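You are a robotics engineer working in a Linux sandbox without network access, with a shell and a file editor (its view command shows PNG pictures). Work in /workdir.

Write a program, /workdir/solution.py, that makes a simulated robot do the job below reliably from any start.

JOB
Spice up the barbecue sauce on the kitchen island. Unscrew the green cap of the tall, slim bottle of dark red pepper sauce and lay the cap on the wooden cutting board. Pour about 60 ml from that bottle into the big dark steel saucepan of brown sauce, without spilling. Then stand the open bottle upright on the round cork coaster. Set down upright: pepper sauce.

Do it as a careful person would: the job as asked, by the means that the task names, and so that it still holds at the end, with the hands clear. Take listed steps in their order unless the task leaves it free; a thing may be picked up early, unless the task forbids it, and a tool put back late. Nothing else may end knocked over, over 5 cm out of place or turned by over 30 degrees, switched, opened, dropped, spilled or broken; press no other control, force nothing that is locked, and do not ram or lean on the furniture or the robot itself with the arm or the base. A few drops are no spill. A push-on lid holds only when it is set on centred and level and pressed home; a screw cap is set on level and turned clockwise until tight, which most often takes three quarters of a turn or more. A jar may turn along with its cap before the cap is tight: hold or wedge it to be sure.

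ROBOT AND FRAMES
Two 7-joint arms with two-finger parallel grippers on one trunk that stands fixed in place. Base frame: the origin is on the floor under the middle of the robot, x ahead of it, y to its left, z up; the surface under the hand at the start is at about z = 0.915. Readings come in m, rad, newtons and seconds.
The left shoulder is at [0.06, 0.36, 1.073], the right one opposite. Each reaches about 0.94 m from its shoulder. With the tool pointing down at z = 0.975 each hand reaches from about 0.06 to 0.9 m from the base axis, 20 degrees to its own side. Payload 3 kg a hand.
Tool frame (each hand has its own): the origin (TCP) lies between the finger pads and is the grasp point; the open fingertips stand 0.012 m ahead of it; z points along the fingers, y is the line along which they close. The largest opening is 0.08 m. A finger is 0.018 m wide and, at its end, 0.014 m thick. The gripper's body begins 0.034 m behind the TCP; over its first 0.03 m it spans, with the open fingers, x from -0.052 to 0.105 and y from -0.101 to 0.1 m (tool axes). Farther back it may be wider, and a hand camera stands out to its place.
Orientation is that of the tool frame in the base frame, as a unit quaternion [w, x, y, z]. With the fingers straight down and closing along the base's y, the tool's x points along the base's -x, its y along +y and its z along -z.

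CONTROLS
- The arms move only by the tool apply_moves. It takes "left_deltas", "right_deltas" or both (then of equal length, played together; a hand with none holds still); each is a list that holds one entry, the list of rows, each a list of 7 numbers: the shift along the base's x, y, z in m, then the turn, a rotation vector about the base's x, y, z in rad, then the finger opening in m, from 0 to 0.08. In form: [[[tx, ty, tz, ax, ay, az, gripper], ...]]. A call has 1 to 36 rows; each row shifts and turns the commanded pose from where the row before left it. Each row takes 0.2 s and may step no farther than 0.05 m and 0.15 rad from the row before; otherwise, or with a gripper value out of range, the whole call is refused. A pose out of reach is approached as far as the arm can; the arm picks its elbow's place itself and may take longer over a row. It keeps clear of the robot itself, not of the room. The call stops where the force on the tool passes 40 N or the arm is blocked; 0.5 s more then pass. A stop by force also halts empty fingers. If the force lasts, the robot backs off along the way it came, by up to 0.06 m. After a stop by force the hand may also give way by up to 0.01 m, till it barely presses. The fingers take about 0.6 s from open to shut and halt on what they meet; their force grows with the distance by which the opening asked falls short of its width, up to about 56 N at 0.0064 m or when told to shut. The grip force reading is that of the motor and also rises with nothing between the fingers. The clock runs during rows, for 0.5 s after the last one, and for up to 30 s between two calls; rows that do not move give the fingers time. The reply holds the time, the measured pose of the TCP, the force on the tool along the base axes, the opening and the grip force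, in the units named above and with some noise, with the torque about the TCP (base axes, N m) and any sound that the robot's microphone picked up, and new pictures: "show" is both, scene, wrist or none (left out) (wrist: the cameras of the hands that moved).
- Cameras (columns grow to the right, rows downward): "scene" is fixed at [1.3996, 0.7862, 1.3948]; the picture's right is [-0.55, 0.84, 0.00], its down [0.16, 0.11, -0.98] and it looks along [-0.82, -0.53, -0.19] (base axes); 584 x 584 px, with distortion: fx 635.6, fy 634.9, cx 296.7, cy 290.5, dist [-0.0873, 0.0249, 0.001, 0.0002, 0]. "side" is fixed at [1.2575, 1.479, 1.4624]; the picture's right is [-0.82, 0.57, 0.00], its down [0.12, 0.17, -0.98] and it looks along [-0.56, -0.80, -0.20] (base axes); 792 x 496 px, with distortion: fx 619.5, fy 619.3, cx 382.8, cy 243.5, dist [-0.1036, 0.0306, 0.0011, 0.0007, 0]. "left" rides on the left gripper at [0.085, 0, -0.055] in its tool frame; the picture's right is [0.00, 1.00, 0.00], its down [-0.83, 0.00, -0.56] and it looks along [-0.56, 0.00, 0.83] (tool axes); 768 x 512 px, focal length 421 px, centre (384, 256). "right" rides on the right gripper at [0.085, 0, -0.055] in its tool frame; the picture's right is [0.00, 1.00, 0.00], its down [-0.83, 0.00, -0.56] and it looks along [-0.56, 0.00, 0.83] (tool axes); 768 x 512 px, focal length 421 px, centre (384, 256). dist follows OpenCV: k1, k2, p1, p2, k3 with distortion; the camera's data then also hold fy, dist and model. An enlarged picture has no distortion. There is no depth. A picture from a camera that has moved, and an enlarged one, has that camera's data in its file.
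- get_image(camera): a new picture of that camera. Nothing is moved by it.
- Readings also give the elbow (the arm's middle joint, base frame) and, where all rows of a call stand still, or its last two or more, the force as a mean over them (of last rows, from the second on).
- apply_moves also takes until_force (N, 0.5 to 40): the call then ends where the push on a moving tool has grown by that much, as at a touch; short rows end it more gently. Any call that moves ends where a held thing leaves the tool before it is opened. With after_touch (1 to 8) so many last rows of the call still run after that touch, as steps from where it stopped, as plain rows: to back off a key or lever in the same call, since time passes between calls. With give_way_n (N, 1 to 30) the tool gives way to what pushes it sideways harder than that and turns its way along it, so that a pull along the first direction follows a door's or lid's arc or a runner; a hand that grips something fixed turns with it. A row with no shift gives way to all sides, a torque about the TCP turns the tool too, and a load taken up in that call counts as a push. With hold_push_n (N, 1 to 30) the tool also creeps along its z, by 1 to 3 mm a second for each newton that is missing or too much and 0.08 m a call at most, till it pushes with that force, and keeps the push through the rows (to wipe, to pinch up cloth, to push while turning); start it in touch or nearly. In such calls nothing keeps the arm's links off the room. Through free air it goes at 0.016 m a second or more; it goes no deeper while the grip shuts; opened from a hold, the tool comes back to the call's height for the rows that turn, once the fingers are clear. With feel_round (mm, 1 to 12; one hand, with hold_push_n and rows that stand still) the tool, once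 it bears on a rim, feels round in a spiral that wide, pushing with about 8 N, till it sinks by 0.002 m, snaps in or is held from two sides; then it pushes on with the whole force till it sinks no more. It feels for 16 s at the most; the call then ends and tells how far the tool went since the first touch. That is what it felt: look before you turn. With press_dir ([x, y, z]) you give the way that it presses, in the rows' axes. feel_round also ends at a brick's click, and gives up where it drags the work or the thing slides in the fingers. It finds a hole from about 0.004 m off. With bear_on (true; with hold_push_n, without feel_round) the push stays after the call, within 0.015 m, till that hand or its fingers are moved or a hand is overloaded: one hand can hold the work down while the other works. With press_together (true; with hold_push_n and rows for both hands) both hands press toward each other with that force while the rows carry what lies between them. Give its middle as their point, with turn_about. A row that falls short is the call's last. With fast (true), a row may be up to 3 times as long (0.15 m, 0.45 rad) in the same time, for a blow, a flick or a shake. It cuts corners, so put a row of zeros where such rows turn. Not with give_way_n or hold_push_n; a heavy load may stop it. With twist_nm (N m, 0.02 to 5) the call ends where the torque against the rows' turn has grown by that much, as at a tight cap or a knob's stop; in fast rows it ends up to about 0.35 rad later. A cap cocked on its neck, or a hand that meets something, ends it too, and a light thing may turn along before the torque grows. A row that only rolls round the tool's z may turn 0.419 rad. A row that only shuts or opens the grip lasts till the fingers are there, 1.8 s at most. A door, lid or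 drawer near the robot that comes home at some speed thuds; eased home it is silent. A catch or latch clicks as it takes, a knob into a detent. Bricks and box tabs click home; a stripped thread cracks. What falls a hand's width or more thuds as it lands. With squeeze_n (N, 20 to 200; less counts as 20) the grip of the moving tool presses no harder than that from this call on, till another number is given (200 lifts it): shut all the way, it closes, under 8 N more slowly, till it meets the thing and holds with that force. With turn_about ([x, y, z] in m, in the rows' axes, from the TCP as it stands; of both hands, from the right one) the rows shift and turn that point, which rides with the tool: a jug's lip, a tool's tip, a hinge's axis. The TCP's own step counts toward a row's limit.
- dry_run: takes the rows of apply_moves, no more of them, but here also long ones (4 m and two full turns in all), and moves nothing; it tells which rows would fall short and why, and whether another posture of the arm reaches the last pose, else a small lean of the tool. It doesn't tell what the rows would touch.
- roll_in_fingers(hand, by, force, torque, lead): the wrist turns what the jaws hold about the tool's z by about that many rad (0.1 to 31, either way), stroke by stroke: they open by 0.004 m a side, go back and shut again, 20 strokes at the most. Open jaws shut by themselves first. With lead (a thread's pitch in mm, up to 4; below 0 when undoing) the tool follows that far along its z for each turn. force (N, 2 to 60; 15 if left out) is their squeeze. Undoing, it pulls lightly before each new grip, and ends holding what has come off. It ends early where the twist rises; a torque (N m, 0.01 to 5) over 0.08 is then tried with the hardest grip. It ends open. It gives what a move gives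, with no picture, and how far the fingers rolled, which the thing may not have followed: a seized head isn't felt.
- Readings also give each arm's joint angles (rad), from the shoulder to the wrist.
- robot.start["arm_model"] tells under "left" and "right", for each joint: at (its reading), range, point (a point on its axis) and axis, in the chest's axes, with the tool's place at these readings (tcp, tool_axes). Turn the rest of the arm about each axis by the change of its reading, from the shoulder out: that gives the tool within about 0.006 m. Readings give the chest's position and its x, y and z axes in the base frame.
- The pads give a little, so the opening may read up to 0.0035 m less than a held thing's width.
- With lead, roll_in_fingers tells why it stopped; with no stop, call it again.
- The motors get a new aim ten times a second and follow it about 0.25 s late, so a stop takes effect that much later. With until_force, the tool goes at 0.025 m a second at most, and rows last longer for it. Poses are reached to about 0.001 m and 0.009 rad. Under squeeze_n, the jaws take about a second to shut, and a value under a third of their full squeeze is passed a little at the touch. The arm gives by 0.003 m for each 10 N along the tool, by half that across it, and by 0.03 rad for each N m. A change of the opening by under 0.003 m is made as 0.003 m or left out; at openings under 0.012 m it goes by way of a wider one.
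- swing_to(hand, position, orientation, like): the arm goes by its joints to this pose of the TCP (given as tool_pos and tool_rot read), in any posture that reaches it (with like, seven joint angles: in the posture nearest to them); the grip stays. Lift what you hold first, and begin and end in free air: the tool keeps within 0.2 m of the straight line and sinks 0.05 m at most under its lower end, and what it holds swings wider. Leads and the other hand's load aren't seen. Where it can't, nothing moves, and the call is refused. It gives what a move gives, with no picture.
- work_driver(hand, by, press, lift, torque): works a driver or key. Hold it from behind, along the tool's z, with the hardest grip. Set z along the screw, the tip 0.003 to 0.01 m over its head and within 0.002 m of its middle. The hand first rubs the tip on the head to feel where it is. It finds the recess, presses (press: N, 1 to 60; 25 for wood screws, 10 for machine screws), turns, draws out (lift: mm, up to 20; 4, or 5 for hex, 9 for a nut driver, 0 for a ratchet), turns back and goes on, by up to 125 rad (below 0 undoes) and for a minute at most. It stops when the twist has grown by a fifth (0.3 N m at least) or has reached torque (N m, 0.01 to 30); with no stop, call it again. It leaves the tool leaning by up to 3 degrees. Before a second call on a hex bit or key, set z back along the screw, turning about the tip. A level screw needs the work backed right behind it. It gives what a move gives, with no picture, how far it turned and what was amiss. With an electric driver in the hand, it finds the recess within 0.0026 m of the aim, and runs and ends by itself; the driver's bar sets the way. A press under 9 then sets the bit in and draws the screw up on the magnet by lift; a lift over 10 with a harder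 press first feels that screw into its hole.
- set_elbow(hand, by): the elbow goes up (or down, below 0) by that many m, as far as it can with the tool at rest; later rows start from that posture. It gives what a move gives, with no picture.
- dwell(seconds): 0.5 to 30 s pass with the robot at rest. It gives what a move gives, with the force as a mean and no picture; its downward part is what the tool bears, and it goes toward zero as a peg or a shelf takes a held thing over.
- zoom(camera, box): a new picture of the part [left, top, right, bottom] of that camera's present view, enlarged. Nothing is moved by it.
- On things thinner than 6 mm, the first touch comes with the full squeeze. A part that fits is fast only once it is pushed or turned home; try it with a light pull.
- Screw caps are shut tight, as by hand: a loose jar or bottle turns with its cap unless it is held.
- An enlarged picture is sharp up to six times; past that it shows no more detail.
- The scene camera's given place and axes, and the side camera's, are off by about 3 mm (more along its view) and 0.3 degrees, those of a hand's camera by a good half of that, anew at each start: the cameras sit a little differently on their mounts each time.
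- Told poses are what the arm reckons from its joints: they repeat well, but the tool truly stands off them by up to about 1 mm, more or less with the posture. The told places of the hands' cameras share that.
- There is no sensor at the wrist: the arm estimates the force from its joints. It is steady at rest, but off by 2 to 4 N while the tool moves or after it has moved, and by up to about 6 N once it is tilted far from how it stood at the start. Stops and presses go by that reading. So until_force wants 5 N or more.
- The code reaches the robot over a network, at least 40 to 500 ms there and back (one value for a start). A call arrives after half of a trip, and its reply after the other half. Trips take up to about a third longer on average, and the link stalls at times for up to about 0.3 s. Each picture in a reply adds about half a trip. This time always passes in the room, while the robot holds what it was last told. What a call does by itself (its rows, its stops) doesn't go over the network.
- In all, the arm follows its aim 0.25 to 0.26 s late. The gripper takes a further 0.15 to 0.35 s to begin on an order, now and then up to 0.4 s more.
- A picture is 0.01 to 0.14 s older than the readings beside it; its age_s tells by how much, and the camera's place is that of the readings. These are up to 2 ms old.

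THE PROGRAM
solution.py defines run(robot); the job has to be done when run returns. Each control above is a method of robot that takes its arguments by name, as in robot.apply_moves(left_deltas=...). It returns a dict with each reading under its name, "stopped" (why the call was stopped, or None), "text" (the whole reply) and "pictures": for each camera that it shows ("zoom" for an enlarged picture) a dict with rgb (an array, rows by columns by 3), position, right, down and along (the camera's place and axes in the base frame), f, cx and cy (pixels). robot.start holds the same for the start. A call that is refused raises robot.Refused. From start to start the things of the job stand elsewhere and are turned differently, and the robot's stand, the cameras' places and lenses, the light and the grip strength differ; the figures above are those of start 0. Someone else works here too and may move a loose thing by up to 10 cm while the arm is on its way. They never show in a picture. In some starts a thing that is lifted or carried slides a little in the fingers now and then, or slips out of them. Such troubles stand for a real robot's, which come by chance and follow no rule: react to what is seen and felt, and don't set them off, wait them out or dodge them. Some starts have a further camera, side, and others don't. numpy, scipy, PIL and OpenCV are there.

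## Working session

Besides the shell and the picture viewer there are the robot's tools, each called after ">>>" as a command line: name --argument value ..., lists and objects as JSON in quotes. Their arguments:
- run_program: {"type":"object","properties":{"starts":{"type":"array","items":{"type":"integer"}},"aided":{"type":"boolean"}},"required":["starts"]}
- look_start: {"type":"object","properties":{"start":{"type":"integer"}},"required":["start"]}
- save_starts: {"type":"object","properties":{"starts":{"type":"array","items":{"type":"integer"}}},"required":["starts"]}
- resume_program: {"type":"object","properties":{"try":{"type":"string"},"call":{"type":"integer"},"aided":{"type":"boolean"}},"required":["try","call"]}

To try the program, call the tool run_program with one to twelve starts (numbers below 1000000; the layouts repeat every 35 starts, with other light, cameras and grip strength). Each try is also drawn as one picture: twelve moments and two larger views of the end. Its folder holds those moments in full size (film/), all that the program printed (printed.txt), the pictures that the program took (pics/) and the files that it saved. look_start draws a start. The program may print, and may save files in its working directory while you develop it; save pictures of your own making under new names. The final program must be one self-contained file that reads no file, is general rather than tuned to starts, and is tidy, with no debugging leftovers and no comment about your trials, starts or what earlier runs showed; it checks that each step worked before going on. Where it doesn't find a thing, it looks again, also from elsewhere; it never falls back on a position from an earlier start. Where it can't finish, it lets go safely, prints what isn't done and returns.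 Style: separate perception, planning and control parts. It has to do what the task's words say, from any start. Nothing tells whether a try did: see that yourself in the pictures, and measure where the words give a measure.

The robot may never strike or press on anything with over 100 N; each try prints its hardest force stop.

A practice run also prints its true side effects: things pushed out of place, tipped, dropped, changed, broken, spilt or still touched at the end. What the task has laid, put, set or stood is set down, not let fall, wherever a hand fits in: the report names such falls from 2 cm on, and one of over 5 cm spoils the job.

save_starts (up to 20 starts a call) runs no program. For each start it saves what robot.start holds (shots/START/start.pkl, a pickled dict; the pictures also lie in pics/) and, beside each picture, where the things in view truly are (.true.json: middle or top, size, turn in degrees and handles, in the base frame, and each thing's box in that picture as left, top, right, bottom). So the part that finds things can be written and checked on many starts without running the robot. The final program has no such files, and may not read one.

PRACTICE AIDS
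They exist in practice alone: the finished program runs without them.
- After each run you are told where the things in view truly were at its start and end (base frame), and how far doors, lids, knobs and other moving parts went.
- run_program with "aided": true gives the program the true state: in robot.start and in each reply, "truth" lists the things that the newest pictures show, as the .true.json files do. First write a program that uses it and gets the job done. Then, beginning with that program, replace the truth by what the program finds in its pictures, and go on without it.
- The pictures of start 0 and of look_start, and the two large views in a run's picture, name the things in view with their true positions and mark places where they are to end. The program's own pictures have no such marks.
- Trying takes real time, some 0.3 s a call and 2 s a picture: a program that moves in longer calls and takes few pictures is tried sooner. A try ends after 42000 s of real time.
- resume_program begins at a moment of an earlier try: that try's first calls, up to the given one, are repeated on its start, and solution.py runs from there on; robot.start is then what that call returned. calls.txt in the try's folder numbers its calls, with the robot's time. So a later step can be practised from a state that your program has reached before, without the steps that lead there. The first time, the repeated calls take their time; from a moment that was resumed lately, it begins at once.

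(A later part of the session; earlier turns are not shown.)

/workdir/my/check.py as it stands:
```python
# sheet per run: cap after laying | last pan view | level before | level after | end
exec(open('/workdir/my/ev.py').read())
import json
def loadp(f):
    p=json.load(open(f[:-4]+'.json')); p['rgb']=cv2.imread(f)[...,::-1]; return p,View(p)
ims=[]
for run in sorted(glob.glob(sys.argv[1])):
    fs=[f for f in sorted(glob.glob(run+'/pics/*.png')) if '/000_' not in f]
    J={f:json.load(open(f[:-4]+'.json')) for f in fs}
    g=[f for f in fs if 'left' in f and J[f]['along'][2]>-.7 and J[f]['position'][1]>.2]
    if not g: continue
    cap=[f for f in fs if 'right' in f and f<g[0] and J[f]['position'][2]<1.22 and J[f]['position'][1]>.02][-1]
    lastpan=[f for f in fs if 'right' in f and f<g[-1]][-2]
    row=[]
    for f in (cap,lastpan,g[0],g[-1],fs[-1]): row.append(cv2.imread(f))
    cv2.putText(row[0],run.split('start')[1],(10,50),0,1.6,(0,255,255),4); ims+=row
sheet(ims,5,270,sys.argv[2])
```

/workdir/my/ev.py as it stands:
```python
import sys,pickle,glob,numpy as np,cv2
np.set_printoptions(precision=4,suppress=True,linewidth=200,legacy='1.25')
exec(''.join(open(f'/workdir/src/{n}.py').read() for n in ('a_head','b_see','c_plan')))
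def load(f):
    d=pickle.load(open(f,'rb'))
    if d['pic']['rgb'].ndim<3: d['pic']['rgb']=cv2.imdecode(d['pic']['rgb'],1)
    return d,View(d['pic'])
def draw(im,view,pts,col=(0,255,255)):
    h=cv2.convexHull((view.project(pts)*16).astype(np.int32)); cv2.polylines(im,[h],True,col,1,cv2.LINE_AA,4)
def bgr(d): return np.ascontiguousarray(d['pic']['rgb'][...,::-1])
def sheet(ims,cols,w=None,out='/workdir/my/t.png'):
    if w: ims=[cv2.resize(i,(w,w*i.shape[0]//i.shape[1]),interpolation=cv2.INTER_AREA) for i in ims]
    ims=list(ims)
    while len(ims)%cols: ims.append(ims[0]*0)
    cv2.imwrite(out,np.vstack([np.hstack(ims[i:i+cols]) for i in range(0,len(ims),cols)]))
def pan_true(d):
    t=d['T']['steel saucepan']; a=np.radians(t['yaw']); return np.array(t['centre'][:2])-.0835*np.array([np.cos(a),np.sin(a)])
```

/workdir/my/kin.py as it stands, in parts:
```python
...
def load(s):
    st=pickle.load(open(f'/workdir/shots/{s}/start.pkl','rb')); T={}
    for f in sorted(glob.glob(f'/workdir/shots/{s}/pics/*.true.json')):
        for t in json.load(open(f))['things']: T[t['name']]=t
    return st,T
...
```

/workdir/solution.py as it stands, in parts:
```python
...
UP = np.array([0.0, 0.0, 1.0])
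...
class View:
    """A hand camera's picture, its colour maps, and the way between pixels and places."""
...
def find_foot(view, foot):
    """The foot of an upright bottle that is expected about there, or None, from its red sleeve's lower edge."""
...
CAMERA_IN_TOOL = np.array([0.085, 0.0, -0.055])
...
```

>>> run_program --starts '[724901,303467,861228,421699,802363,859065,758303,618409,43781,544527,296133,754809]'

```text
start 724901: the program ran to its end; ended at 206 s after 89 calls; force stops 0; side effects: none; picture: runs/032_start724901/film.png
truly, at the start (base frame, m): pepper sauce bottle middle [0.249, -0.046, 1.041], turned 146.0 degrees; wooden cutting board middle [0.438, 0.299, 0.926], turned 90.0 degrees; steel saucepan middle [0.353, 0.333, 1.011], turned -169.0 degrees; cork coaster middle [0.302, -0.345, 0.919], turned -95.0 degrees; cookbook cover middle [0.501, -0.361, 1.047], turned to 0.0 degrees (shut 0.0, open 175.0); first chapters of the cookbook middle [0.496, -0.362, 1.046], turned to 0.0 degrees (shut 0.0, open 165.0); cookbook middle [0.488, -0.363, 1.052], turned 93.0 degrees; lid middle [0.363, -0.037, 1.127], turned 94.0 degrees; banded bunch of collard greens middle [0.413, -0.539, 1.115], turned 90.0 degrees; lid middle [0.249, -0.046, 1.156], turned 146.0 degrees; honey dipper middle [0.578, -0.24, 0.962], turned 88.0 degrees; honey ramekin middle [0.608, -0.245, 0.941], turned 90.0 degrees; tomato middle [0.541, 0.121, 0.97]; glass measuring jug middle [0.411, -0.16, 0.978], turned 95.0 degrees; cornbread middle [0.663, -0.442, 0.941]; pig-shaped vase middle [0.387, -0.56, 1.03], turned 128.0 degrees
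truly, at the end (base frame, m): pepper sauce bottle middle [0.302, -0.344, 1.049], turned 26.0 degrees; wooden cutting board middle [0.438, 0.299, 0.926], turned 90.0 degrees; steel saucepan middle [0.353, 0.333, 1.011], turned -169.0 degrees; cork coaster middle [0.302, -0.345, 0.919], turned -95.0 degrees; banded bunch of collard greens middle [0.413, -0.539, 1.115], turned 90.0 degrees; cookbook middle [0.488, -0.363, 1.052], turned 93.0 degrees; first chapters of the cookbook middle [0.496, -0.362, 1.046], turned to 0.0 degrees (shut 0.0, open 165.0); cookbook cover middle [0.501, -0.361, 1.047], turned to 0.0 degrees (shut 0.0, open 175.0); red spatula middle [0.478, 0.49, 0.944], turned 180.0 degrees; lid middle [0.363, -0.037, 1.127], turned 94.0 degrees; pig-shaped vase middle [0.387, -0.56, 1.03], turned 128.0 degrees; teaspoon middle [0.641, 0.307, 0.955], turned -124.0 degrees; mustard ramekin middle [0.656, 0.327, 0.941], turned 90.0 degrees; glass measuring jug middle [0.411, -0.16, 0.978], turned 95.0 degrees; spice tin lid middle [0.275, -0.55, 0.921], turned 90.0 degrees; whiskey bottle middle [0.363, -0.037, 1.025], turned 94.0 degrees
truly, parts that move: cookbook cover turns from 0 (shut) to 175 (open) degrees: 0 at the start, 0 to 0 on the way, 0 at the end; first chapters of the cookbook turns from 0 (shut) to 165 (open) degrees: 0 at the start, 0 to 0 on the way, 0 at the end
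Poured 64 ml.

start 303467: the program ran to its end; ended at 188 s after 90 calls; force stops 0; side effects: none; picture: runs/032_start303467/film.png
truly, at the start (base frame, m): pepper sauce bottle middle [0.267, -0.206, 1.041], turned -98.0 degrees; wooden cutting board middle [0.438, 0.299, 0.926], turned 90.0 degrees; steel saucepan middle [0.353, 0.333, 1.011], turned -169.0 degrees; cork coaster middle [0.311, -0.347, 0.919], turned 124.0 degrees; banded bunch of collard greens middle [0.413, -0.539, 1.115], turned 90.0 degrees; lid middle [0.363, -0.037, 1.127], turned 94.0 degrees; lid middle [0.267, -0.206, 1.156], turned -98.0 degrees; cookbook middle [0.488, -0.363, 1.052], turned 93.0 degrees; first chapters of the cookbook middle [0.496, -0.362, 1.046], turned to 0.0 degrees (shut 0.0, open 165.0); cookbook cover middle [0.501, -0.361, 1.047], turned to 0.0 degrees (shut 0.0, open 175.0); whiskey bottle middle [0.363, -0.037, 1.025], turned 94.0 degrees; pig-shaped vase middle [0.387, -0.56, 1.03], turned 128.0 degrees; glass measuring jug middle [0.411, -0.16, 0.978], turned 95.0 degrees; tomato middle [0.541, 0.121, 0.97]; wooden spoon middle [0.426, 0.143, 0.944], turned -157.0 degrees; empty ramekin middle [0.532, -0.004, 0.941], turned 90.0 degrees
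truly, at the end (base frame, m): pepper sauce bottle middle [0.31, -0.348, 1.049], turned 149.0 degrees; wooden cutting board middle [0.438, 0.299, 0.926], turned 90.0 degrees; steel saucepan middle [0.353, 0.333, 1.011], turned -169.0 degrees; cork coaster middle [0.311, -0.347, 0.919], turned 124.0 degrees; banded bunch of collard greens middle [0.413, -0.539, 1.115], turned 90.0 degrees; cookbook middle [0.488, -0.363, 1.052], turned 93.0 degrees; first chapters of the cookbook middle [0.496, -0.362, 1.046], turned to 0.0 degrees (shut 0.0, open 165.0); cookbook cover middle [0.501, -0.361, 1.047], turned to 0.0 degrees (shut 0.0, open 175.0); red spatula middle [0.478, 0.49, 0.944], turned 180.0 degrees; lid middle [0.363, -0.037, 1.127], turned 94.0 degrees; pig-shaped vase middle [0.387, -0.56, 1.03], turned 128.0 degrees; teaspoon middle [0.641, 0.307, 0.955], turned -124.0 degrees; mustard ramekin middle [0.656, 0.327, 0.941], turned 90.0 degrees; glass measuring jug middle [0.411, -0.16, 0.978], turned 95.0 degrees; spice tin lid middle [0.275, -0.55, 0.921], turned 90.0 degrees; whiskey bottle middle [0.363, -0.037, 1.025], turned 94.0 degrees
truly, parts that move: first chapters of the cookbook turns from 0 (shut) to 165 (open) degrees: 0 at the start, 0 to 0 on the way, 0 at the end; cookbook cover turns from 0 (shut) to 175 (open) degrees: 0 at the start, 0 to 0 on the way, 0 at the end
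Poured 60 ml.

start 861228: the program ran to its end; ended at 210 s after 97 calls; force stops 0; side effects: none; picture: runs/032_start861228/film.png
truly, at the start (base frame, m): pepper sauce bottle middle [0.257, -0.138, 1.041], turned -1.0 degrees; wooden cutting board middle [0.438, 0.299, 0.926], turned 90.0 degrees; steel saucepan middle [0.353, 0.333, 1.011], turned -169.0 degrees; cork coaster middle [0.267, -0.311, 0.919], turned 71.0 degrees; lid middle [0.363, -0.037, 1.127], turned 94.0 degrees; banded bunch of collard greens middle [0.413, -0.539, 1.115], turned 90.0 degrees; lid middle [0.257, -0.138, 1.156], turned -1.0 degrees; cookbook middle [0.488, -0.363, 1.052], turned 93.0 degrees; cookbook cover middle [0.501, -0.361, 1.047], turned to 0.0 degrees (shut 0.0, open 175.0); first chapters of the cookbook middle [0.496, -0.362, 1.046], turned to 0.0 degrees (shut 0.0, open 165.0); tomato middle [0.541, 0.121, 0.97]; whiskey bottle middle [0.363, -0.037, 1.025], turned 94.0 degrees; wooden spoon middle [0.426, 0.143, 0.944], turned -157.0 degrees; glass measuring jug middle [0.411, -0.16, 0.978], turned 95.0 degrees; empty ramekin middle [0.532, -0.004, 0.941], turned 90.0 degrees; pig-shaped vase middle [0.387, -0.56, 1.03], turned 128.0 degrees
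truly, at the end (base frame, m): pepper sauce bottle middle [0.266, -0.312, 1.049], turned -130.0 degrees; wooden cutting board middle [0.438, 0.299, 0.926], turned 90.0 degrees; steel saucepan middle [0.353, 0.333, 1.011], turned -169.0 degrees; cork coaster middle [0.267, -0.311, 0.919], turned 71.0 degrees; banded bunch of collard greens middle [0.413, -0.539, 1.115], turned 90.0 degrees; cookbook middle [0.488, -0.363, 1.052], turned 93.0 degrees; lid middle [0.363, -0.037, 1.127], turned 94.0 degrees; first chapters of the cookbook middle [0.496, -0.362, 1.046], turned to 0.0 degrees (shut 0.0, open 165.0); cookbook cover middle [0.501, -0.361, 1.047], turned to 0.0 degrees (shut 0.0, open 175.0); red spatula middle [0.478, 0.49, 0.944], turned 180.0 degrees; teaspoon middle [0.641, 0.307, 0.955], turned -124.0 degrees; mustard ramekin middle [0.656, 0.327, 0.941], turned 90.0 degrees; glass measuring jug middle [0.411, -0.16, 0.978], turned 95.0 degrees; pig-shaped vase middle [0.387, -0.56, 1.03], turned 128.0 degrees; whiskey bottle middle [0.363, -0.037, 1.025], turned 94.0 degrees; spice tin lid middle [0.275, -0.55, 0.921], turned 90.0 degrees
truly, parts that move: cookbook cover turns from 0 (shut) to 175 (open) degrees: 0 at the start, 0 to 0 on the way, 0 at the end; first chapters of the cookbook turns from 0 (shut) to 165 (open) degrees: 0 at the start, 0 to 0 on the way, 0 at the end
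Poured 61 ml.

start 421699: the program ran to its end; ended at 181 s after 89 calls; force stops 0; side effects: none; picture: runs/032_start421699/film.png
truly, at the start (base frame, m): pepper sauce bottle middle [0.305, -0.039, 1.041], turned 90.0 degrees; wooden cutting board middle [0.488, 0.299, 0.926], turned 90.0 degrees; steel saucepan middle [0.403, 0.333, 1.011], turned -169.0 degrees; cork coaster middle [0.318, -0.297, 0.919], turned -1.0 degrees; lid middle [0.413, -0.037, 1.127], turned 94.0 degrees; lid middle [0.305, -0.039, 1.156], turned 90.0 degrees; cookbook cover middle [0.551, -0.36, 1.047], turned to 0.0 degrees (shut 0.0, open 175.0); cookbook middle [0.538, -0.363, 1.052], turned 93.0 degrees; first chapters of the cookbook middle [0.546, -0.362, 1.046], turned to 0.0 degrees (shut 0.0, open 165.0); banded bunch of collard greens middle [0.463, -0.539, 1.115], turned 90.0 degrees; tomato middle [0.591, 0.121, 0.97]; glass measuring jug middle [0.461, -0.16, 0.978], turned 95.0 degrees; wooden spoon middle [0.476, 0.143, 0.944], turned -157.0 degrees
truly, at the end (base frame, m): pepper sauce bottle middle [0.32, -0.298, 1.049], turned -25.0 degrees; wooden cutting board middle [0.488, 0.299, 0.926], turned 90.0 degrees; steel saucepan middle [0.403, 0.333, 1.011], turned -169.0 degrees; cork coaster middle [0.318, -0.297, 0.919], turned -1.0 degrees; banded bunch of collard greens middle [0.463, -0.539, 1.115], turned 90.0 degrees; lid middle [0.413, -0.037, 1.127], turned 94.0 degrees; cookbook middle [0.538, -0.363, 1.052], turned 93.0 degrees; red spatula middle [0.528, 0.49, 0.944], turned 180.0 degrees; first chapters of the cookbook middle [0.546, -0.362, 1.046], turned to 0.0 degrees (shut 0.0, open 165.0); cookbook cover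 middle [0.551, -0.36, 1.047], turned to 0.0 degrees (shut 0.0, open 175.0); glass measuring jug middle [0.461, -0.16, 0.978], turned 95.0 degrees; teaspoon middle [0.691, 0.307, 0.955], turned -124.0 degrees; mustard ramekin middle [0.705, 0.327, 0.941], turned 90.0 degrees; pig-shaped vase middle [0.437, -0.56, 1.03], turned 128.0 degrees; whiskey bottle middle [0.413, -0.037, 1.025], turned 94.0 degrees; spice tin lid middle [0.325, -0.55, 0.921], turned 90.0 degrees
truly, parts that move: cookbook cover turns from 0 (shut) to 175 (open) degrees: 0 at the start, 0 to 0 on the way, 0 at the end; first chapters of the cookbook turns from 0 (shut) to 165 (open) degrees: 0 at the start, 0 to 0 on the way, 0 at the end
Poured 59 ml.

start 802363: the program ran to its end; ended at 226 s after 97 calls; force stops 0; side effects: none; picture: runs/032_start802363/film.png
truly, at the start (base frame, m): pepper sauce bottle middle [0.251, -0.143, 1.041], turned 166.0 degrees; wooden cutting board middle [0.438, 0.299, 0.926], turned 90.0 degrees; steel saucepan middle [0.353, 0.333, 1.011], turned -169.0 degrees; cork coaster middle [0.293, -0.349, 0.919], turned 103.0 degrees; banded bunch of collard greens middle [0.413, -0.539, 1.115], turned 90.0 degrees; lid middle [0.363, -0.037, 1.127], turned 94.0 degrees; cookbook middle [0.488, -0.363, 1.052], turned 93.0 degrees; cookbook cover middle [0.501, -0.36, 1.047], turned to 0.0 degrees (shut 0.0, open 175.0); first chapters of the cookbook middle [0.496, -0.362, 1.046], turned to 0.0 degrees (shut 0.0, open 165.0); lid middle [0.251, -0.143, 1.156], turned 166.0 degrees; pig-shaped vase middle [0.387, -0.56, 1.03], turned 128.0 degrees; tomato middle [0.541, 0.121, 0.97]; whiskey bottle middle [0.363, -0.037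, 1.025], turned 94.0 degrees; empty ramekin middle [0.532, -0.004, 0.941], turned 90.0 degrees; wooden spoon middle [0.426, 0.143, 0.944], turned -157.0 degrees; glass measuring jug middle [0.411, -0.16, 0.978], turned 95.0 degrees
truly, at the end (base frame, m): pepper sauce bottle middle [0.293, -0.348, 1.049], turned 53.0 degrees; wooden cutting board middle [0.438, 0.299, 0.926], turned 90.0 degrees; steel saucepan middle [0.353, 0.333, 1.011], turned -169.0 degrees; cork coaster middle [0.293, -0.349, 0.919], turned 103.0 degrees; banded bunch of collard greens middle [0.413, -0.539, 1.115], turned 90.0 degrees; cookbook middle [0.488, -0.363, 1.052], turned 93.0 degrees; first chapters of the cookbook middle [0.496, -0.362, 1.046], turned to 0.0 degrees (shut 0.0, open 165.0); cookbook cover middle [0.501, -0.36, 1.047], turned to 0.0 degrees (shut 0.0, open 175.0); red spatula middle [0.478, 0.49, 0.944], turned 180.0 degrees; lid middle [0.363, -0.037, 1.127], turned 94.0 degrees; pig-shaped vase middle [0.387, -0.56, 1.03], turned 128.0 degrees; teaspoon middle [0.641, 0.307, 0.955], turned -124.0 degrees; mustard ramekin middle [0.655, 0.327, 0.941], turned 90.0 degrees; glass measuring jug middle [0.411, -0.16, 0.978], turned 95.0 degrees; spice tin lid middle [0.275, -0.55, 0.921], turned 90.0 degrees; whiskey bottle middle [0.363, -0.037, 1.025], turned 94.0 degrees
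truly, parts that move: cookbook cover turns from 0 (shut) to 175 (open) degrees: 0 at the start, 0 to 0 on the way, 0 at the end; first chapters of the cookbook turns from 0 (shut) to 165 (open) degrees: 0 at the start, 0 to 0 on the way, 0 at the end
Poured 66 ml.

start 859065: the program ran to its end; ended at 201 s after 89 calls; force stops 0; side effects: none; picture: runs/032_start859065/film.png
truly, at the start (base frame, m): pepper sauce bottle middle [0.268, -0.217, 1.041], turned -152.0 degrees; wooden cutting board middle [0.438, 0.299, 0.926], turned 90.0 degrees; steel saucepan middle [0.353, 0.333, 1.011], turned -169.0 degrees; cork coaster middle [0.327, -0.349, 0.919], turned -38.0 degrees; banded bunch of collard greens middle [0.413, -0.539, 1.115], turned 90.0 degrees; lid middle [0.268, -0.217, 1.156], turned -152.0 degrees; lid middle [0.363, -0.037, 1.127], turned 94.0 degrees; cookbook middle [0.488, -0.363, 1.052], turned 93.0 degrees; first chapters of the cookbook middle [0.496, -0.362, 1.046], turned to 0.0 degrees (shut 0.0, open 165.0); cookbook cover middle [0.501, -0.361, 1.047], turned to 0.0 degrees (shut 0.0, open 175.0); pig-shaped vase middle [0.387, -0.56, 1.03], turned 128.0 degrees; whiskey bottle middle [0.363, -0.037, 1.025], turned 94.0 degrees; glass measuring jug middle [0.411, -0.16, 0.978], turned 95.0 degrees
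truly, at the end (base frame, m): pepper sauce bottle middle [0.327, -0.346, 1.049], turned 95.0 degrees; wooden cutting board middle [0.438, 0.299, 0.926], turned 90.0 degrees; steel saucepan middle [0.353, 0.333, 1.011], turned -169.0 degrees; cork coaster middle [0.327, -0.349, 0.919], turned -38.0 degrees; banded bunch of collard greens middle [0.413, -0.539, 1.115], turned 90.0 degrees; cookbook middle [0.488, -0.363, 1.052], turned 93.0 degrees; first chapters of the cookbook middle [0.496, -0.362, 1.046], turned to 0.0 degrees (shut 0.0, open 165.0); cookbook cover middle [0.501, -0.361, 1.047], turned to 0.0 degrees (shut 0.0, open 175.0); red spatula middle [0.478, 0.49, 0.944], turned 180.0 degrees; pig-shaped vase middle [0.387, -0.56, 1.03], turned 128.0 degrees; lid middle [0.363, -0.037, 1.127], turned 94.0 degrees; teaspoon middle [0.641, 0.307, 0.955], turned -124.0 degrees; glass measuring jug middle [0.411, -0.16, 0.978], turned 95.0 degrees; mustard ramekin middle [0.656, 0.327, 0.941], turned 90.0 degrees; spice tin lid middle [0.275, -0.55, 0.921], turned 90.0 degrees; whiskey bottle middle [0.363, -0.037, 1.025], turned 94.0 degrees
truly, parts that move: first chapters of the cookbook turns from 0 (shut) to 165 (open) degrees: 0 at the start, 0 to 0 on the way, 0 at the end; cookbook cover turns from 0 (shut) to 175 (open) degrees: 0 at the start, 0 to 0 on the way, 0 at the end
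Poured 56 ml.

start 758303: the program ran to its end; ended at 232 s after 97 calls; force stops 0; side effects: none; picture: runs/032_start758303/film.png
truly, at the start (base frame, m): pepper sauce bottle middle [0.311, -0.129, 1.041], turned 28.0 degrees; wooden cutting board middle [0.488, 0.349, 0.926], turned 90.0 degrees; steel saucepan middle [0.403, 0.383, 1.011], turned -169.0 degrees; cork coaster middle [0.434, -0.309, 0.919], turned -104.0 degrees; lid middle [0.413, 0.013, 1.127], turned 94.0 degrees; lid middle [0.311, -0.129, 1.156], turned 28.0 degrees; banded bunch of collard greens middle [0.463, -0.489, 1.115], turned 90.0 degrees; cookbook middle [0.538, -0.313, 1.052], turned 93.0 degrees; first chapters of the cookbook middle [0.546, -0.312, 1.046], turned to 0.0 degrees (shut 0.0, open 165.0); cookbook cover middle [0.551, -0.31, 1.047], turned to 0.0 degrees (shut 0.0, open 175.0); whiskey bottle middle [0.413, 0.013, 1.025], turned 94.0 degrees; tomato middle [0.591, 0.171, 0.97]; glass measuring jug middle [0.461, -0.11, 0.978], turned 95.0 degrees; wooden spoon middle [0.476, 0.193, 0.944], turned -157.0 degrees; empty ramekin middle [0.582, 0.046, 0.941], turned 90.0 degrees; pig-shaped vase middle [0.437, -0.51, 1.03], turned 128.0 degrees
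truly, at the end (base frame, m): pepper sauce bottle middle [0.434, -0.31, 1.049], turned -75.0 degrees; wooden cutting board middle [0.488, 0.349, 0.926], turned 90.0 degrees; steel saucepan middle [0.403, 0.383, 1.011], turned -169.0 degrees; cork coaster middle [0.434, -0.309, 0.919], turned -104.0 degrees; banded bunch of collard greens middle [0.463, -0.489, 1.115], turned 90.0 degrees; cookbook middle [0.538, -0.313, 1.052], turned 93.0 degrees; first chapters of the cookbook middle [0.546, -0.312, 1.046], turned to 0.0 degrees (shut 0.0, open 165.0); cookbook cover middle [0.551, -0.31, 1.047], turned to 0.0 degrees (shut 0.0, open 175.0); pig-shaped vase middle [0.437, -0.51, 1.03], turned 128.0 degrees; red spatula middle [0.528, 0.54, 0.944], turned 180.0 degrees; lid middle [0.413, 0.013, 1.127], turned 94.0 degrees; teaspoon middle [0.691, 0.357, 0.955], turned -124.0 degrees; glass measuring jug middle [0.461, -0.11, 0.978], turned 95.0 degrees; mustard ramekin middle [0.705, 0.377, 0.941], turned 90.0 degrees; honey dipper middle [0.628, -0.189, 0.962], turned 88.0 degrees; tomato middle [0.591, 0.171, 0.97]
truly, parts that move: first chapters of the cookbook turns from 0 (shut) to 165 (open) degrees: 0 at the start, 0 to 0 on the way, 0 at the end; cookbook cover turns from 0 (shut) to 175 (open) degrees: 0 at the start, 0 to 0 on the way, 0 at the end
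Poured 61 ml.

start 618409: the program ran to its end; ended at 184 s after 89 calls; force stops 0; side effects: none; picture: runs/032_start618409/film.png
truly, at the start (base frame, m): pepper sauce bottle middle [0.254, -0.117, 1.041], turned -165.0 degrees; wooden cutting board middle [0.438, 0.299, 0.926], turned 90.0 degrees; steel saucepan middle [0.353, 0.333, 1.011], turned -169.0 degrees; cork coaster middle [0.304, -0.332, 0.919], turned -140.0 degrees; lid middle [0.363, -0.037, 1.127], turned 94.0 degrees; banded bunch of collard greens middle [0.413, -0.539, 1.115], turned 90.0 degrees; cookbook middle [0.488, -0.363, 1.052], turned 93.0 degrees; cookbook cover middle [0.501, -0.36, 1.047], turned to 0.0 degrees (shut 0.0, open 175.0); first chapters of the cookbook middle [0.496, -0.362, 1.046], turned to 0.0 degrees (shut 0.0, open 165.0); lid middle [0.254, -0.117, 1.156], turned -165.0 degrees; tomato middle [0.541, 0.121, 0.97]; whiskey bottle middle [0.363, -0.037, 1.025], turned 94.0 degrees; wooden spoon middle [0.426, 0.143, 0.944], turned -157.0 degrees; empty ramekin middle [0.532, -0.004, 0.941], turned 90.0 degrees; pig-shaped vase middle [0.387, -0.56, 1.03], turned 128.0 degrees; glass measuring jug middle [0.411, -0.16, 0.978], turned 95.0 degrees
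truly, at the end (base frame, m): pepper sauce bottle middle [0.307, -0.334, 1.049], turned 79.0 degrees; wooden cutting board middle [0.438, 0.299, 0.926], turned 90.0 degrees; steel saucepan middle [0.353, 0.333, 1.011], turned -169.0 degrees; cork coaster middle [0.304, -0.332, 0.919], turned -140.0 degrees; banded bunch of collard greens middle [0.413, -0.539, 1.115], turned 90.0 degrees; cookbook middle [0.488, -0.363, 1.052], turned 93.0 degrees; first chapters of the cookbook middle [0.496, -0.362, 1.046], turned to 0.0 degrees (shut 0.0, open 165.0); cookbook cover middle [0.501, -0.36, 1.047], turned to 0.0 degrees (shut 0.0, open 175.0); lid middle [0.363, -0.037, 1.127], turned 94.0 degrees; red spatula middle [0.478, 0.49, 0.944], turned 180.0 degrees; pig-shaped vase middle [0.387, -0.56, 1.03], turned 128.0 degrees; teaspoon middle [0.641, 0.307, 0.955], turned -124.0 degrees; glass measuring jug middle [0.411, -0.16, 0.978], turned 95.0 degrees; mustard ramekin middle [0.655, 0.327, 0.941], turned 90.0 degrees; whiskey bottle middle [0.363, -0.037, 1.025], turned 94.0 degrees; spice tin lid middle [0.275, -0.55, 0.921], turned 90.0 degrees
truly, parts that move: cookbook cover turns from 0 (shut) to 175 (open) degrees: 0 at the start, 0 to 0 on the way, 0 at the end; first chapters of the cookbook turns from 0 (shut) to 165 (open) degrees: 0 at the start, 0 to 0 on the way, 0 at the end
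Poured 60 ml.

start 43781: the program ran to its end; ended at 240 s after 97 calls; force stops 0; side effects: none; picture: runs/032_start43781/film.png
truly, at the start (base frame, m): pepper sauce bottle middle [0.266, -0.1, 1.041], turned 157.0 degrees; wooden cutting board middle [0.438, 0.349, 0.926], turned 90.0 degrees; steel saucepan middle [0.353, 0.383, 1.011], turned -169.0 degrees; cork coaster middle [0.362, -0.3, 0.919], turned 77.0 degrees; lid middle [0.363, 0.013, 1.127], turned 94.0 degrees; banded bunch of collard greens middle [0.413, -0.489, 1.115], turned 90.0 degrees; lid middle [0.266, -0.1, 1.156], turned 157.0 degrees; cookbook cover middle [0.501, -0.311, 1.047], turned to 0.0 degrees (shut 0.0, open 175.0); first chapters of the cookbook middle [0.496, -0.312, 1.046], turned to 0.0 degrees (shut 0.0, open 165.0); cookbook middle [0.488, -0.313, 1.052], turned 93.0 degrees; tomato middle [0.541, 0.171, 0.97]; whiskey bottle middle [0.363, 0.013, 1.025], turned 94.0 degrees; wooden spoon middle [0.426, 0.193, 0.944], turned -157.0 degrees; empty ramekin middle [0.532, 0.046, 0.941], turned 90.0 degrees; glass measuring jug middle [0.411, -0.11, 0.978], turned 95.0 degrees; honey dipper middle [0.578, -0.19, 0.962], turned 88.0 degrees
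truly, at the end (base frame, m): pepper sauce bottle middle [0.363, -0.301, 1.049], turned 54.0 degrees; wooden cutting board middle [0.438, 0.349, 0.926], turned 90.0 degrees; steel saucepan middle [0.353, 0.383, 1.011], turned -169.0 degrees; cork coaster middle [0.362, -0.3, 0.919], turned 77.0 degrees; banded bunch of collard greens middle [0.413, -0.489, 1.115], turned 90.0 degrees; cookbook middle [0.488, -0.313, 1.052], turned 93.0 degrees; first chapters of the cookbook middle [0.496, -0.312, 1.046], turned to 0.0 degrees (shut 0.0, open 165.0); cookbook cover middle [0.501, -0.311, 1.047], turned to 0.0 degrees (shut 0.0, open 175.0); pig-shaped vase middle [0.387, -0.51, 1.03], turned 128.0 degrees; teaspoon middle [0.641, 0.357, 0.955], turned -124.0 degrees; lid middle [0.363, 0.013, 1.127], turned 94.0 degrees; red spatula middle [0.478, 0.54, 0.944], turned 180.0 degrees; mustard ramekin middle [0.656, 0.377, 0.941], turned 90.0 degrees; glass measuring jug middle [0.411, -0.11, 0.978], turned 95.0 degrees; tomato middle [0.541, 0.171, 0.97]; honey dipper middle [0.578, -0.19, 0.962], turned 88.0 degrees
truly, parts that move: cookbook cover turns from 0 (shut) to 175 (open) degrees: 0 at the start, 0 to 0 on the way, 0 at the end; first chapters of the cookbook turns from 0 (shut) to 165 (open) degrees: 0 at the start, 0 to 0 on the way, 0 at the end
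Poured 60 ml.

start 544527: the program ran to its end; ended at 194 s after 90 calls; force stops 0; side effects: none; picture: runs/032_start544527/film.png
truly, at the start (base frame, m): pepper sauce bottle middle [0.454, 0.021, 1.041], turned 98.0 degrees; wooden cutting board middle [0.638, 0.399, 0.926], turned 90.0 degrees; steel saucepan middle [0.553, 0.433, 1.011], turned -169.0 degrees; cork coaster middle [0.527, -0.257, 0.919], turned 109.0 degrees; lid middle [0.454, 0.021, 1.156], turned 98.0 degrees; banded bunch of collard greens middle [0.613, -0.439, 1.115], turned 90.0 degrees; cookbook middle [0.688, -0.263, 1.052], turned 93.0 degrees; lid middle [0.563, 0.063, 1.127], turned 94.0 degrees; first chapters of the cookbook middle [0.696, -0.262, 1.046], turned to 0.0 degrees (shut 0.0, open 165.0); cookbook cover middle [0.701, -0.26, 1.047], turned to 0.0 degrees (shut 0.0, open 175.0); glass measuring jug middle [0.611, -0.06, 0.978], turned 95.0 degrees; pig-shaped vase middle [0.587, -0.46, 1.03], turned 128.0 degrees; whiskey bottle middle [0.563, 0.063, 1.025], turned 94.0 degrees
truly, at the end (base frame, m): pepper sauce bottle middle [0.529, -0.258, 1.049], turned -1.0 degrees; wooden cutting board middle [0.638, 0.399, 0.926], turned 90.0 degrees; steel saucepan middle [0.553, 0.433, 1.011], turned -169.0 degrees; cork coaster middle [0.527, -0.257, 0.919], turned 109.0 degrees; banded bunch of collard greens middle [0.613, -0.439, 1.115], turned 90.0 degrees; cookbook middle [0.688, -0.263, 1.052], turned 93.0 degrees; first chapters of the cookbook middle [0.696, -0.262, 1.046], turned to 0.0 degrees (shut 0.0, open 165.0); cookbook cover middle [0.701, -0.26, 1.047], turned to 0.0 degrees (shut 0.0, open 175.0); pig-shaped vase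 middle [0.587, -0.46, 1.03], turned 128.0 degrees; lid middle [0.563, 0.063, 1.127], turned 94.0 degrees; lid middle [0.525, 0.269, 0.952], turned -20.0 degrees; glass measuring jug middle [0.611, -0.06, 0.978], turned 95.0 degrees; red spatula middle [0.678, 0.59, 0.944], turned 180.0 degrees; wooden spoon middle [0.626, 0.243, 0.944], turned -157.0 degrees; spice tin lid middle [0.475, -0.45, 0.921], turned 90.0 degrees; tomato middle [0.741, 0.221, 0.97]
truly, parts that move: first chapters of the cookbook turns from 0 (shut) to 165 (open) degrees: 0 at the start, 0 to 0 on the way, 0 at the end; cookbook cover turns from 0 (shut) to 175 (open) degrees: 0 at the start, 0 to 0 on the way, 0 at the end
Poured 61 ml.

start 296133: the program ran to its end; ended at 185 s after 89 calls; force stops 0; side effects: none; picture: runs/032_start296133/film.png
truly, at the start (base frame, m): pepper sauce bottle middle [0.246, -0.089, 1.041], turned 37.0 degrees; wooden cutting board middle [0.438, 0.299, 0.926], turned 90.0 degrees; steel saucepan middle [0.353, 0.333, 1.011], turned -169.0 degrees; cork coaster middle [0.382, -0.344, 0.919], turned 102.0 degrees; lid middle [0.363, -0.037, 1.127], turned 94.0 degrees; lid middle [0.246, -0.089, 1.156], turned 37.0 degrees; banded bunch of collard greens middle [0.413, -0.539, 1.115], turned 90.0 degrees; cookbook middle [0.488, -0.363, 1.052], turned 93.0 degrees; cookbook cover middle [0.501, -0.361, 1.047], turned to 0.0 degrees (shut 0.0, open 175.0); first chapters of the cookbook middle [0.496, -0.362, 1.046], turned to 0.0 degrees (shut 0.0, open 165.0); whiskey bottle middle [0.363, -0.037, 1.025], turned 94.0 degrees; glass measuring jug middle [0.411, -0.16, 0.978], turned 95.0 degrees; tomato middle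 [0.541, 0.121, 0.97]; wooden spoon middle [0.426, 0.143, 0.944], turned -157.0 degrees
truly, at the end (base frame, m): pepper sauce bottle middle [0.385, -0.345, 1.049], turned -67.0 degrees; wooden cutting board middle [0.438, 0.299, 0.926], turned 90.0 degrees; steel saucepan middle [0.353, 0.333, 1.011], turned -169.0 degrees; cork coaster middle [0.382, -0.344, 0.919], turned 102.0 degrees; banded bunch of collard greens middle [0.413, -0.539, 1.115], turned 90.0 degrees; cookbook middle [0.488, -0.363, 1.052], turned 93.0 degrees; first chapters of the cookbook middle [0.496, -0.362, 1.046], turned to 0.0 degrees (shut 0.0, open 165.0); cookbook cover middle [0.501, -0.361, 1.047], turned to 0.0 degrees (shut 0.0, open 175.0); red spatula middle [0.478, 0.49, 0.944], turned 180.0 degrees; pig-shaped vase middle [0.387, -0.56, 1.03], turned 128.0 degrees; lid middle [0.363, -0.037, 1.127], turned 94.0 degrees; glass measuring jug middle [0.411, -0.16, 0.978], turned 95.0 degrees; teaspoon middle [0.641, 0.307, 0.955], turned -124.0 degrees; mustard ramekin middle [0.656, 0.327, 0.941], turned 90.0 degrees; honey dipper middle [0.578, -0.24, 0.962], turned 88.0 degrees; whiskey bottle middle [0.363, -0.037, 1.025], turned 94.0 degrees
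truly, parts that move: cookbook cover turns from 0 (shut) to 175 (open) degrees: 0 at the start, 0 to 0 on the way, 0 at the end; first chapters of the cookbook turns from 0 (shut) to 165 (open) degrees: 0 at the start, 0 to 0 on the way, 0 at the end
Poured 58 ml.

start 754809: the program ran to its end; ended at 180 s after 89 calls; force stops 0; side effects: none; picture: runs/032_start754809/film.png
truly, at the start (base frame, m): pepper sauce bottle middle [0.389, -0.019, 1.041], turned -6.0 degrees; wooden cutting board middle [0.588, 0.349, 0.926], turned 90.0 degrees; steel saucepan middle [0.503, 0.383, 1.011], turned -169.0 degrees; cork coaster middle [0.445, -0.297, 0.919], turned -141.0 degrees; lid middle [0.389, -0.019, 1.156], turned -6.0 degrees; lid middle [0.513, 0.013, 1.127], turned 94.0 degrees; cookbook middle [0.638, -0.313, 1.052], turned 93.0 degrees; first chapters of the cookbook middle [0.646, -0.312, 1.046], turned to 0.0 degrees (shut 0.0, open 165.0); cookbook cover middle [0.651, -0.311, 1.047], turned to 0.0 degrees (shut 0.0, open 175.0); banded bunch of collard greens middle [0.563, -0.489, 1.115], turned 90.0 degrees; glass measuring jug middle [0.561, -0.11, 0.978], turned 95.0 degrees; whiskey bottle middle [0.513, 0.013, 1.025], turned 94.0 degrees; pig-shaped vase middle [0.537, -0.51, 1.03], turned 128.0 degrees; honey dipper middle [0.728, -0.19, 0.962], turned 88.0 degrees
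truly, at the end (base frame, m): pepper sauce bottle middle [0.445, -0.297, 1.049], turned -105.0 degrees; wooden cutting board middle [0.588, 0.349, 0.926], turned 90.0 degrees; steel saucepan middle [0.503, 0.383, 1.011], turned -169.0 degrees; cork coaster middle [0.445, -0.297, 0.919], turned -141.0 degrees; banded bunch of collard greens middle [0.563, -0.489, 1.115], turned 90.0 degrees; cookbook middle [0.638, -0.313, 1.052], turned 93.0 degrees; first chapters of the cookbook middle [0.646, -0.312, 1.046], turned to 0.0 degrees (shut 0.0, open 165.0); cookbook cover middle [0.651, -0.311, 1.047], turned to 0.0 degrees (shut 0.0, open 175.0); red spatula middle [0.628, 0.54, 0.944], turned 180.0 degrees; lid middle [0.513, 0.013, 1.127], turned 94.0 degrees; pig-shaped vase middle [0.537, -0.51, 1.03], turned 128.0 degrees; glass measuring jug middle [0.561, -0.11, 0.978], turned 95.0 degrees; lid middle [0.475, 0.217, 0.952], turned -126.0 degrees; spice tin lid middle [0.425, -0.5, 0.921], turned 90.0 degrees; teaspoon middle [0.791, 0.357, 0.955], turned -124.0 degrees; wooden spoon middle [0.576, 0.193, 0.944], turned -157.0 degrees
truly, parts that move: first chapters of the cookbook turns from 0 (shut) to 165 (open) degrees: 0 at the start, 0 to 0 on the way, 0 at the end; cookbook cover turns from 0 (shut) to 175 (open) degrees: 0 at the start, 0 to 0 on the way, 0 at the end
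Poured 59 ml.
```

```bash
cd /workdir; python my/check.py 'runs/032*' my/check032.png; python - <<'EOF'
import cv2, glob, json, numpy as np
im=cv2.imread('my/check032.png'); h=im.shape[0]//2
cv2.imwrite('my/check032a.png',im[:h]); cv2.imwrite('my/check032b.png',im[h:])
from solution import *
A=np.array([[0,1,0],[-.829,0,-.559],[-.559,0,.829]])
for run in sorted(glob.glob('runs/03[12]_*')):
    out=[]
    for f in sorted(glob.glob(run+'/pics/*_left.png')):
        d=json.load(open(f[:-4]+'.json'))
        if '/000_' in f or d['along'][2]<-.7: continue
        d['rgb']=cv2.imread(f)[...,::-1]; v=View(d); R=v.axes.T@A; tcp=v.eye-R@CAMERA_IN_TOOL
        foot=find_foot(v,tcp-0.104*UP); out.append(None if foot is None else round((tcp-foot)[2]*1e3))
    print(run, 'grip height over foot (mm):', out[1:])
EOF
```

```text
runs/031_start669256 grip height over foot (mm): [106, 106, 106, 106, 106]
runs/031_start845872 grip height over foot (mm): [105, 105, 110, 109, 113]
runs/032_start296133 grip height over foot (mm): [105, 105, 105, 106, 106]
runs/032_start303467 grip height over foot (mm): [105, 114, 121, 121, 127]
runs/032_start421699 grip height over foot (mm): [105, 109, 109, 113, 113]
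runs/032_start43781 grip height over foot (mm): [105, 105, 105, 105, 105, 105]
runs/032_start544527 grip height over foot (mm): [105, 105, 105, 105, 105]
runs/032_start618409 grip height over foot (mm): [105, 105, 105, 105, 105]
runs/032_start724901 grip height over foot (mm): [105, 105, 105, 105, 108]
runs/032_start754809 grip height over foot (mm): [105, 105, 105, 105, 105]
runs/032_start758303 grip height over foot (mm): [105, 105, 105, 105, 105, 105]
runs/032_start802363 grip height over foot (mm): [105, 105, 105, 105, 105, 105]
runs/032_start859065 grip height over foot (mm): [104, 104, 104, 117, 117]
runs/032_start861228 grip height over foot (mm): [105, 110, 115, 123, 123, 131]
```

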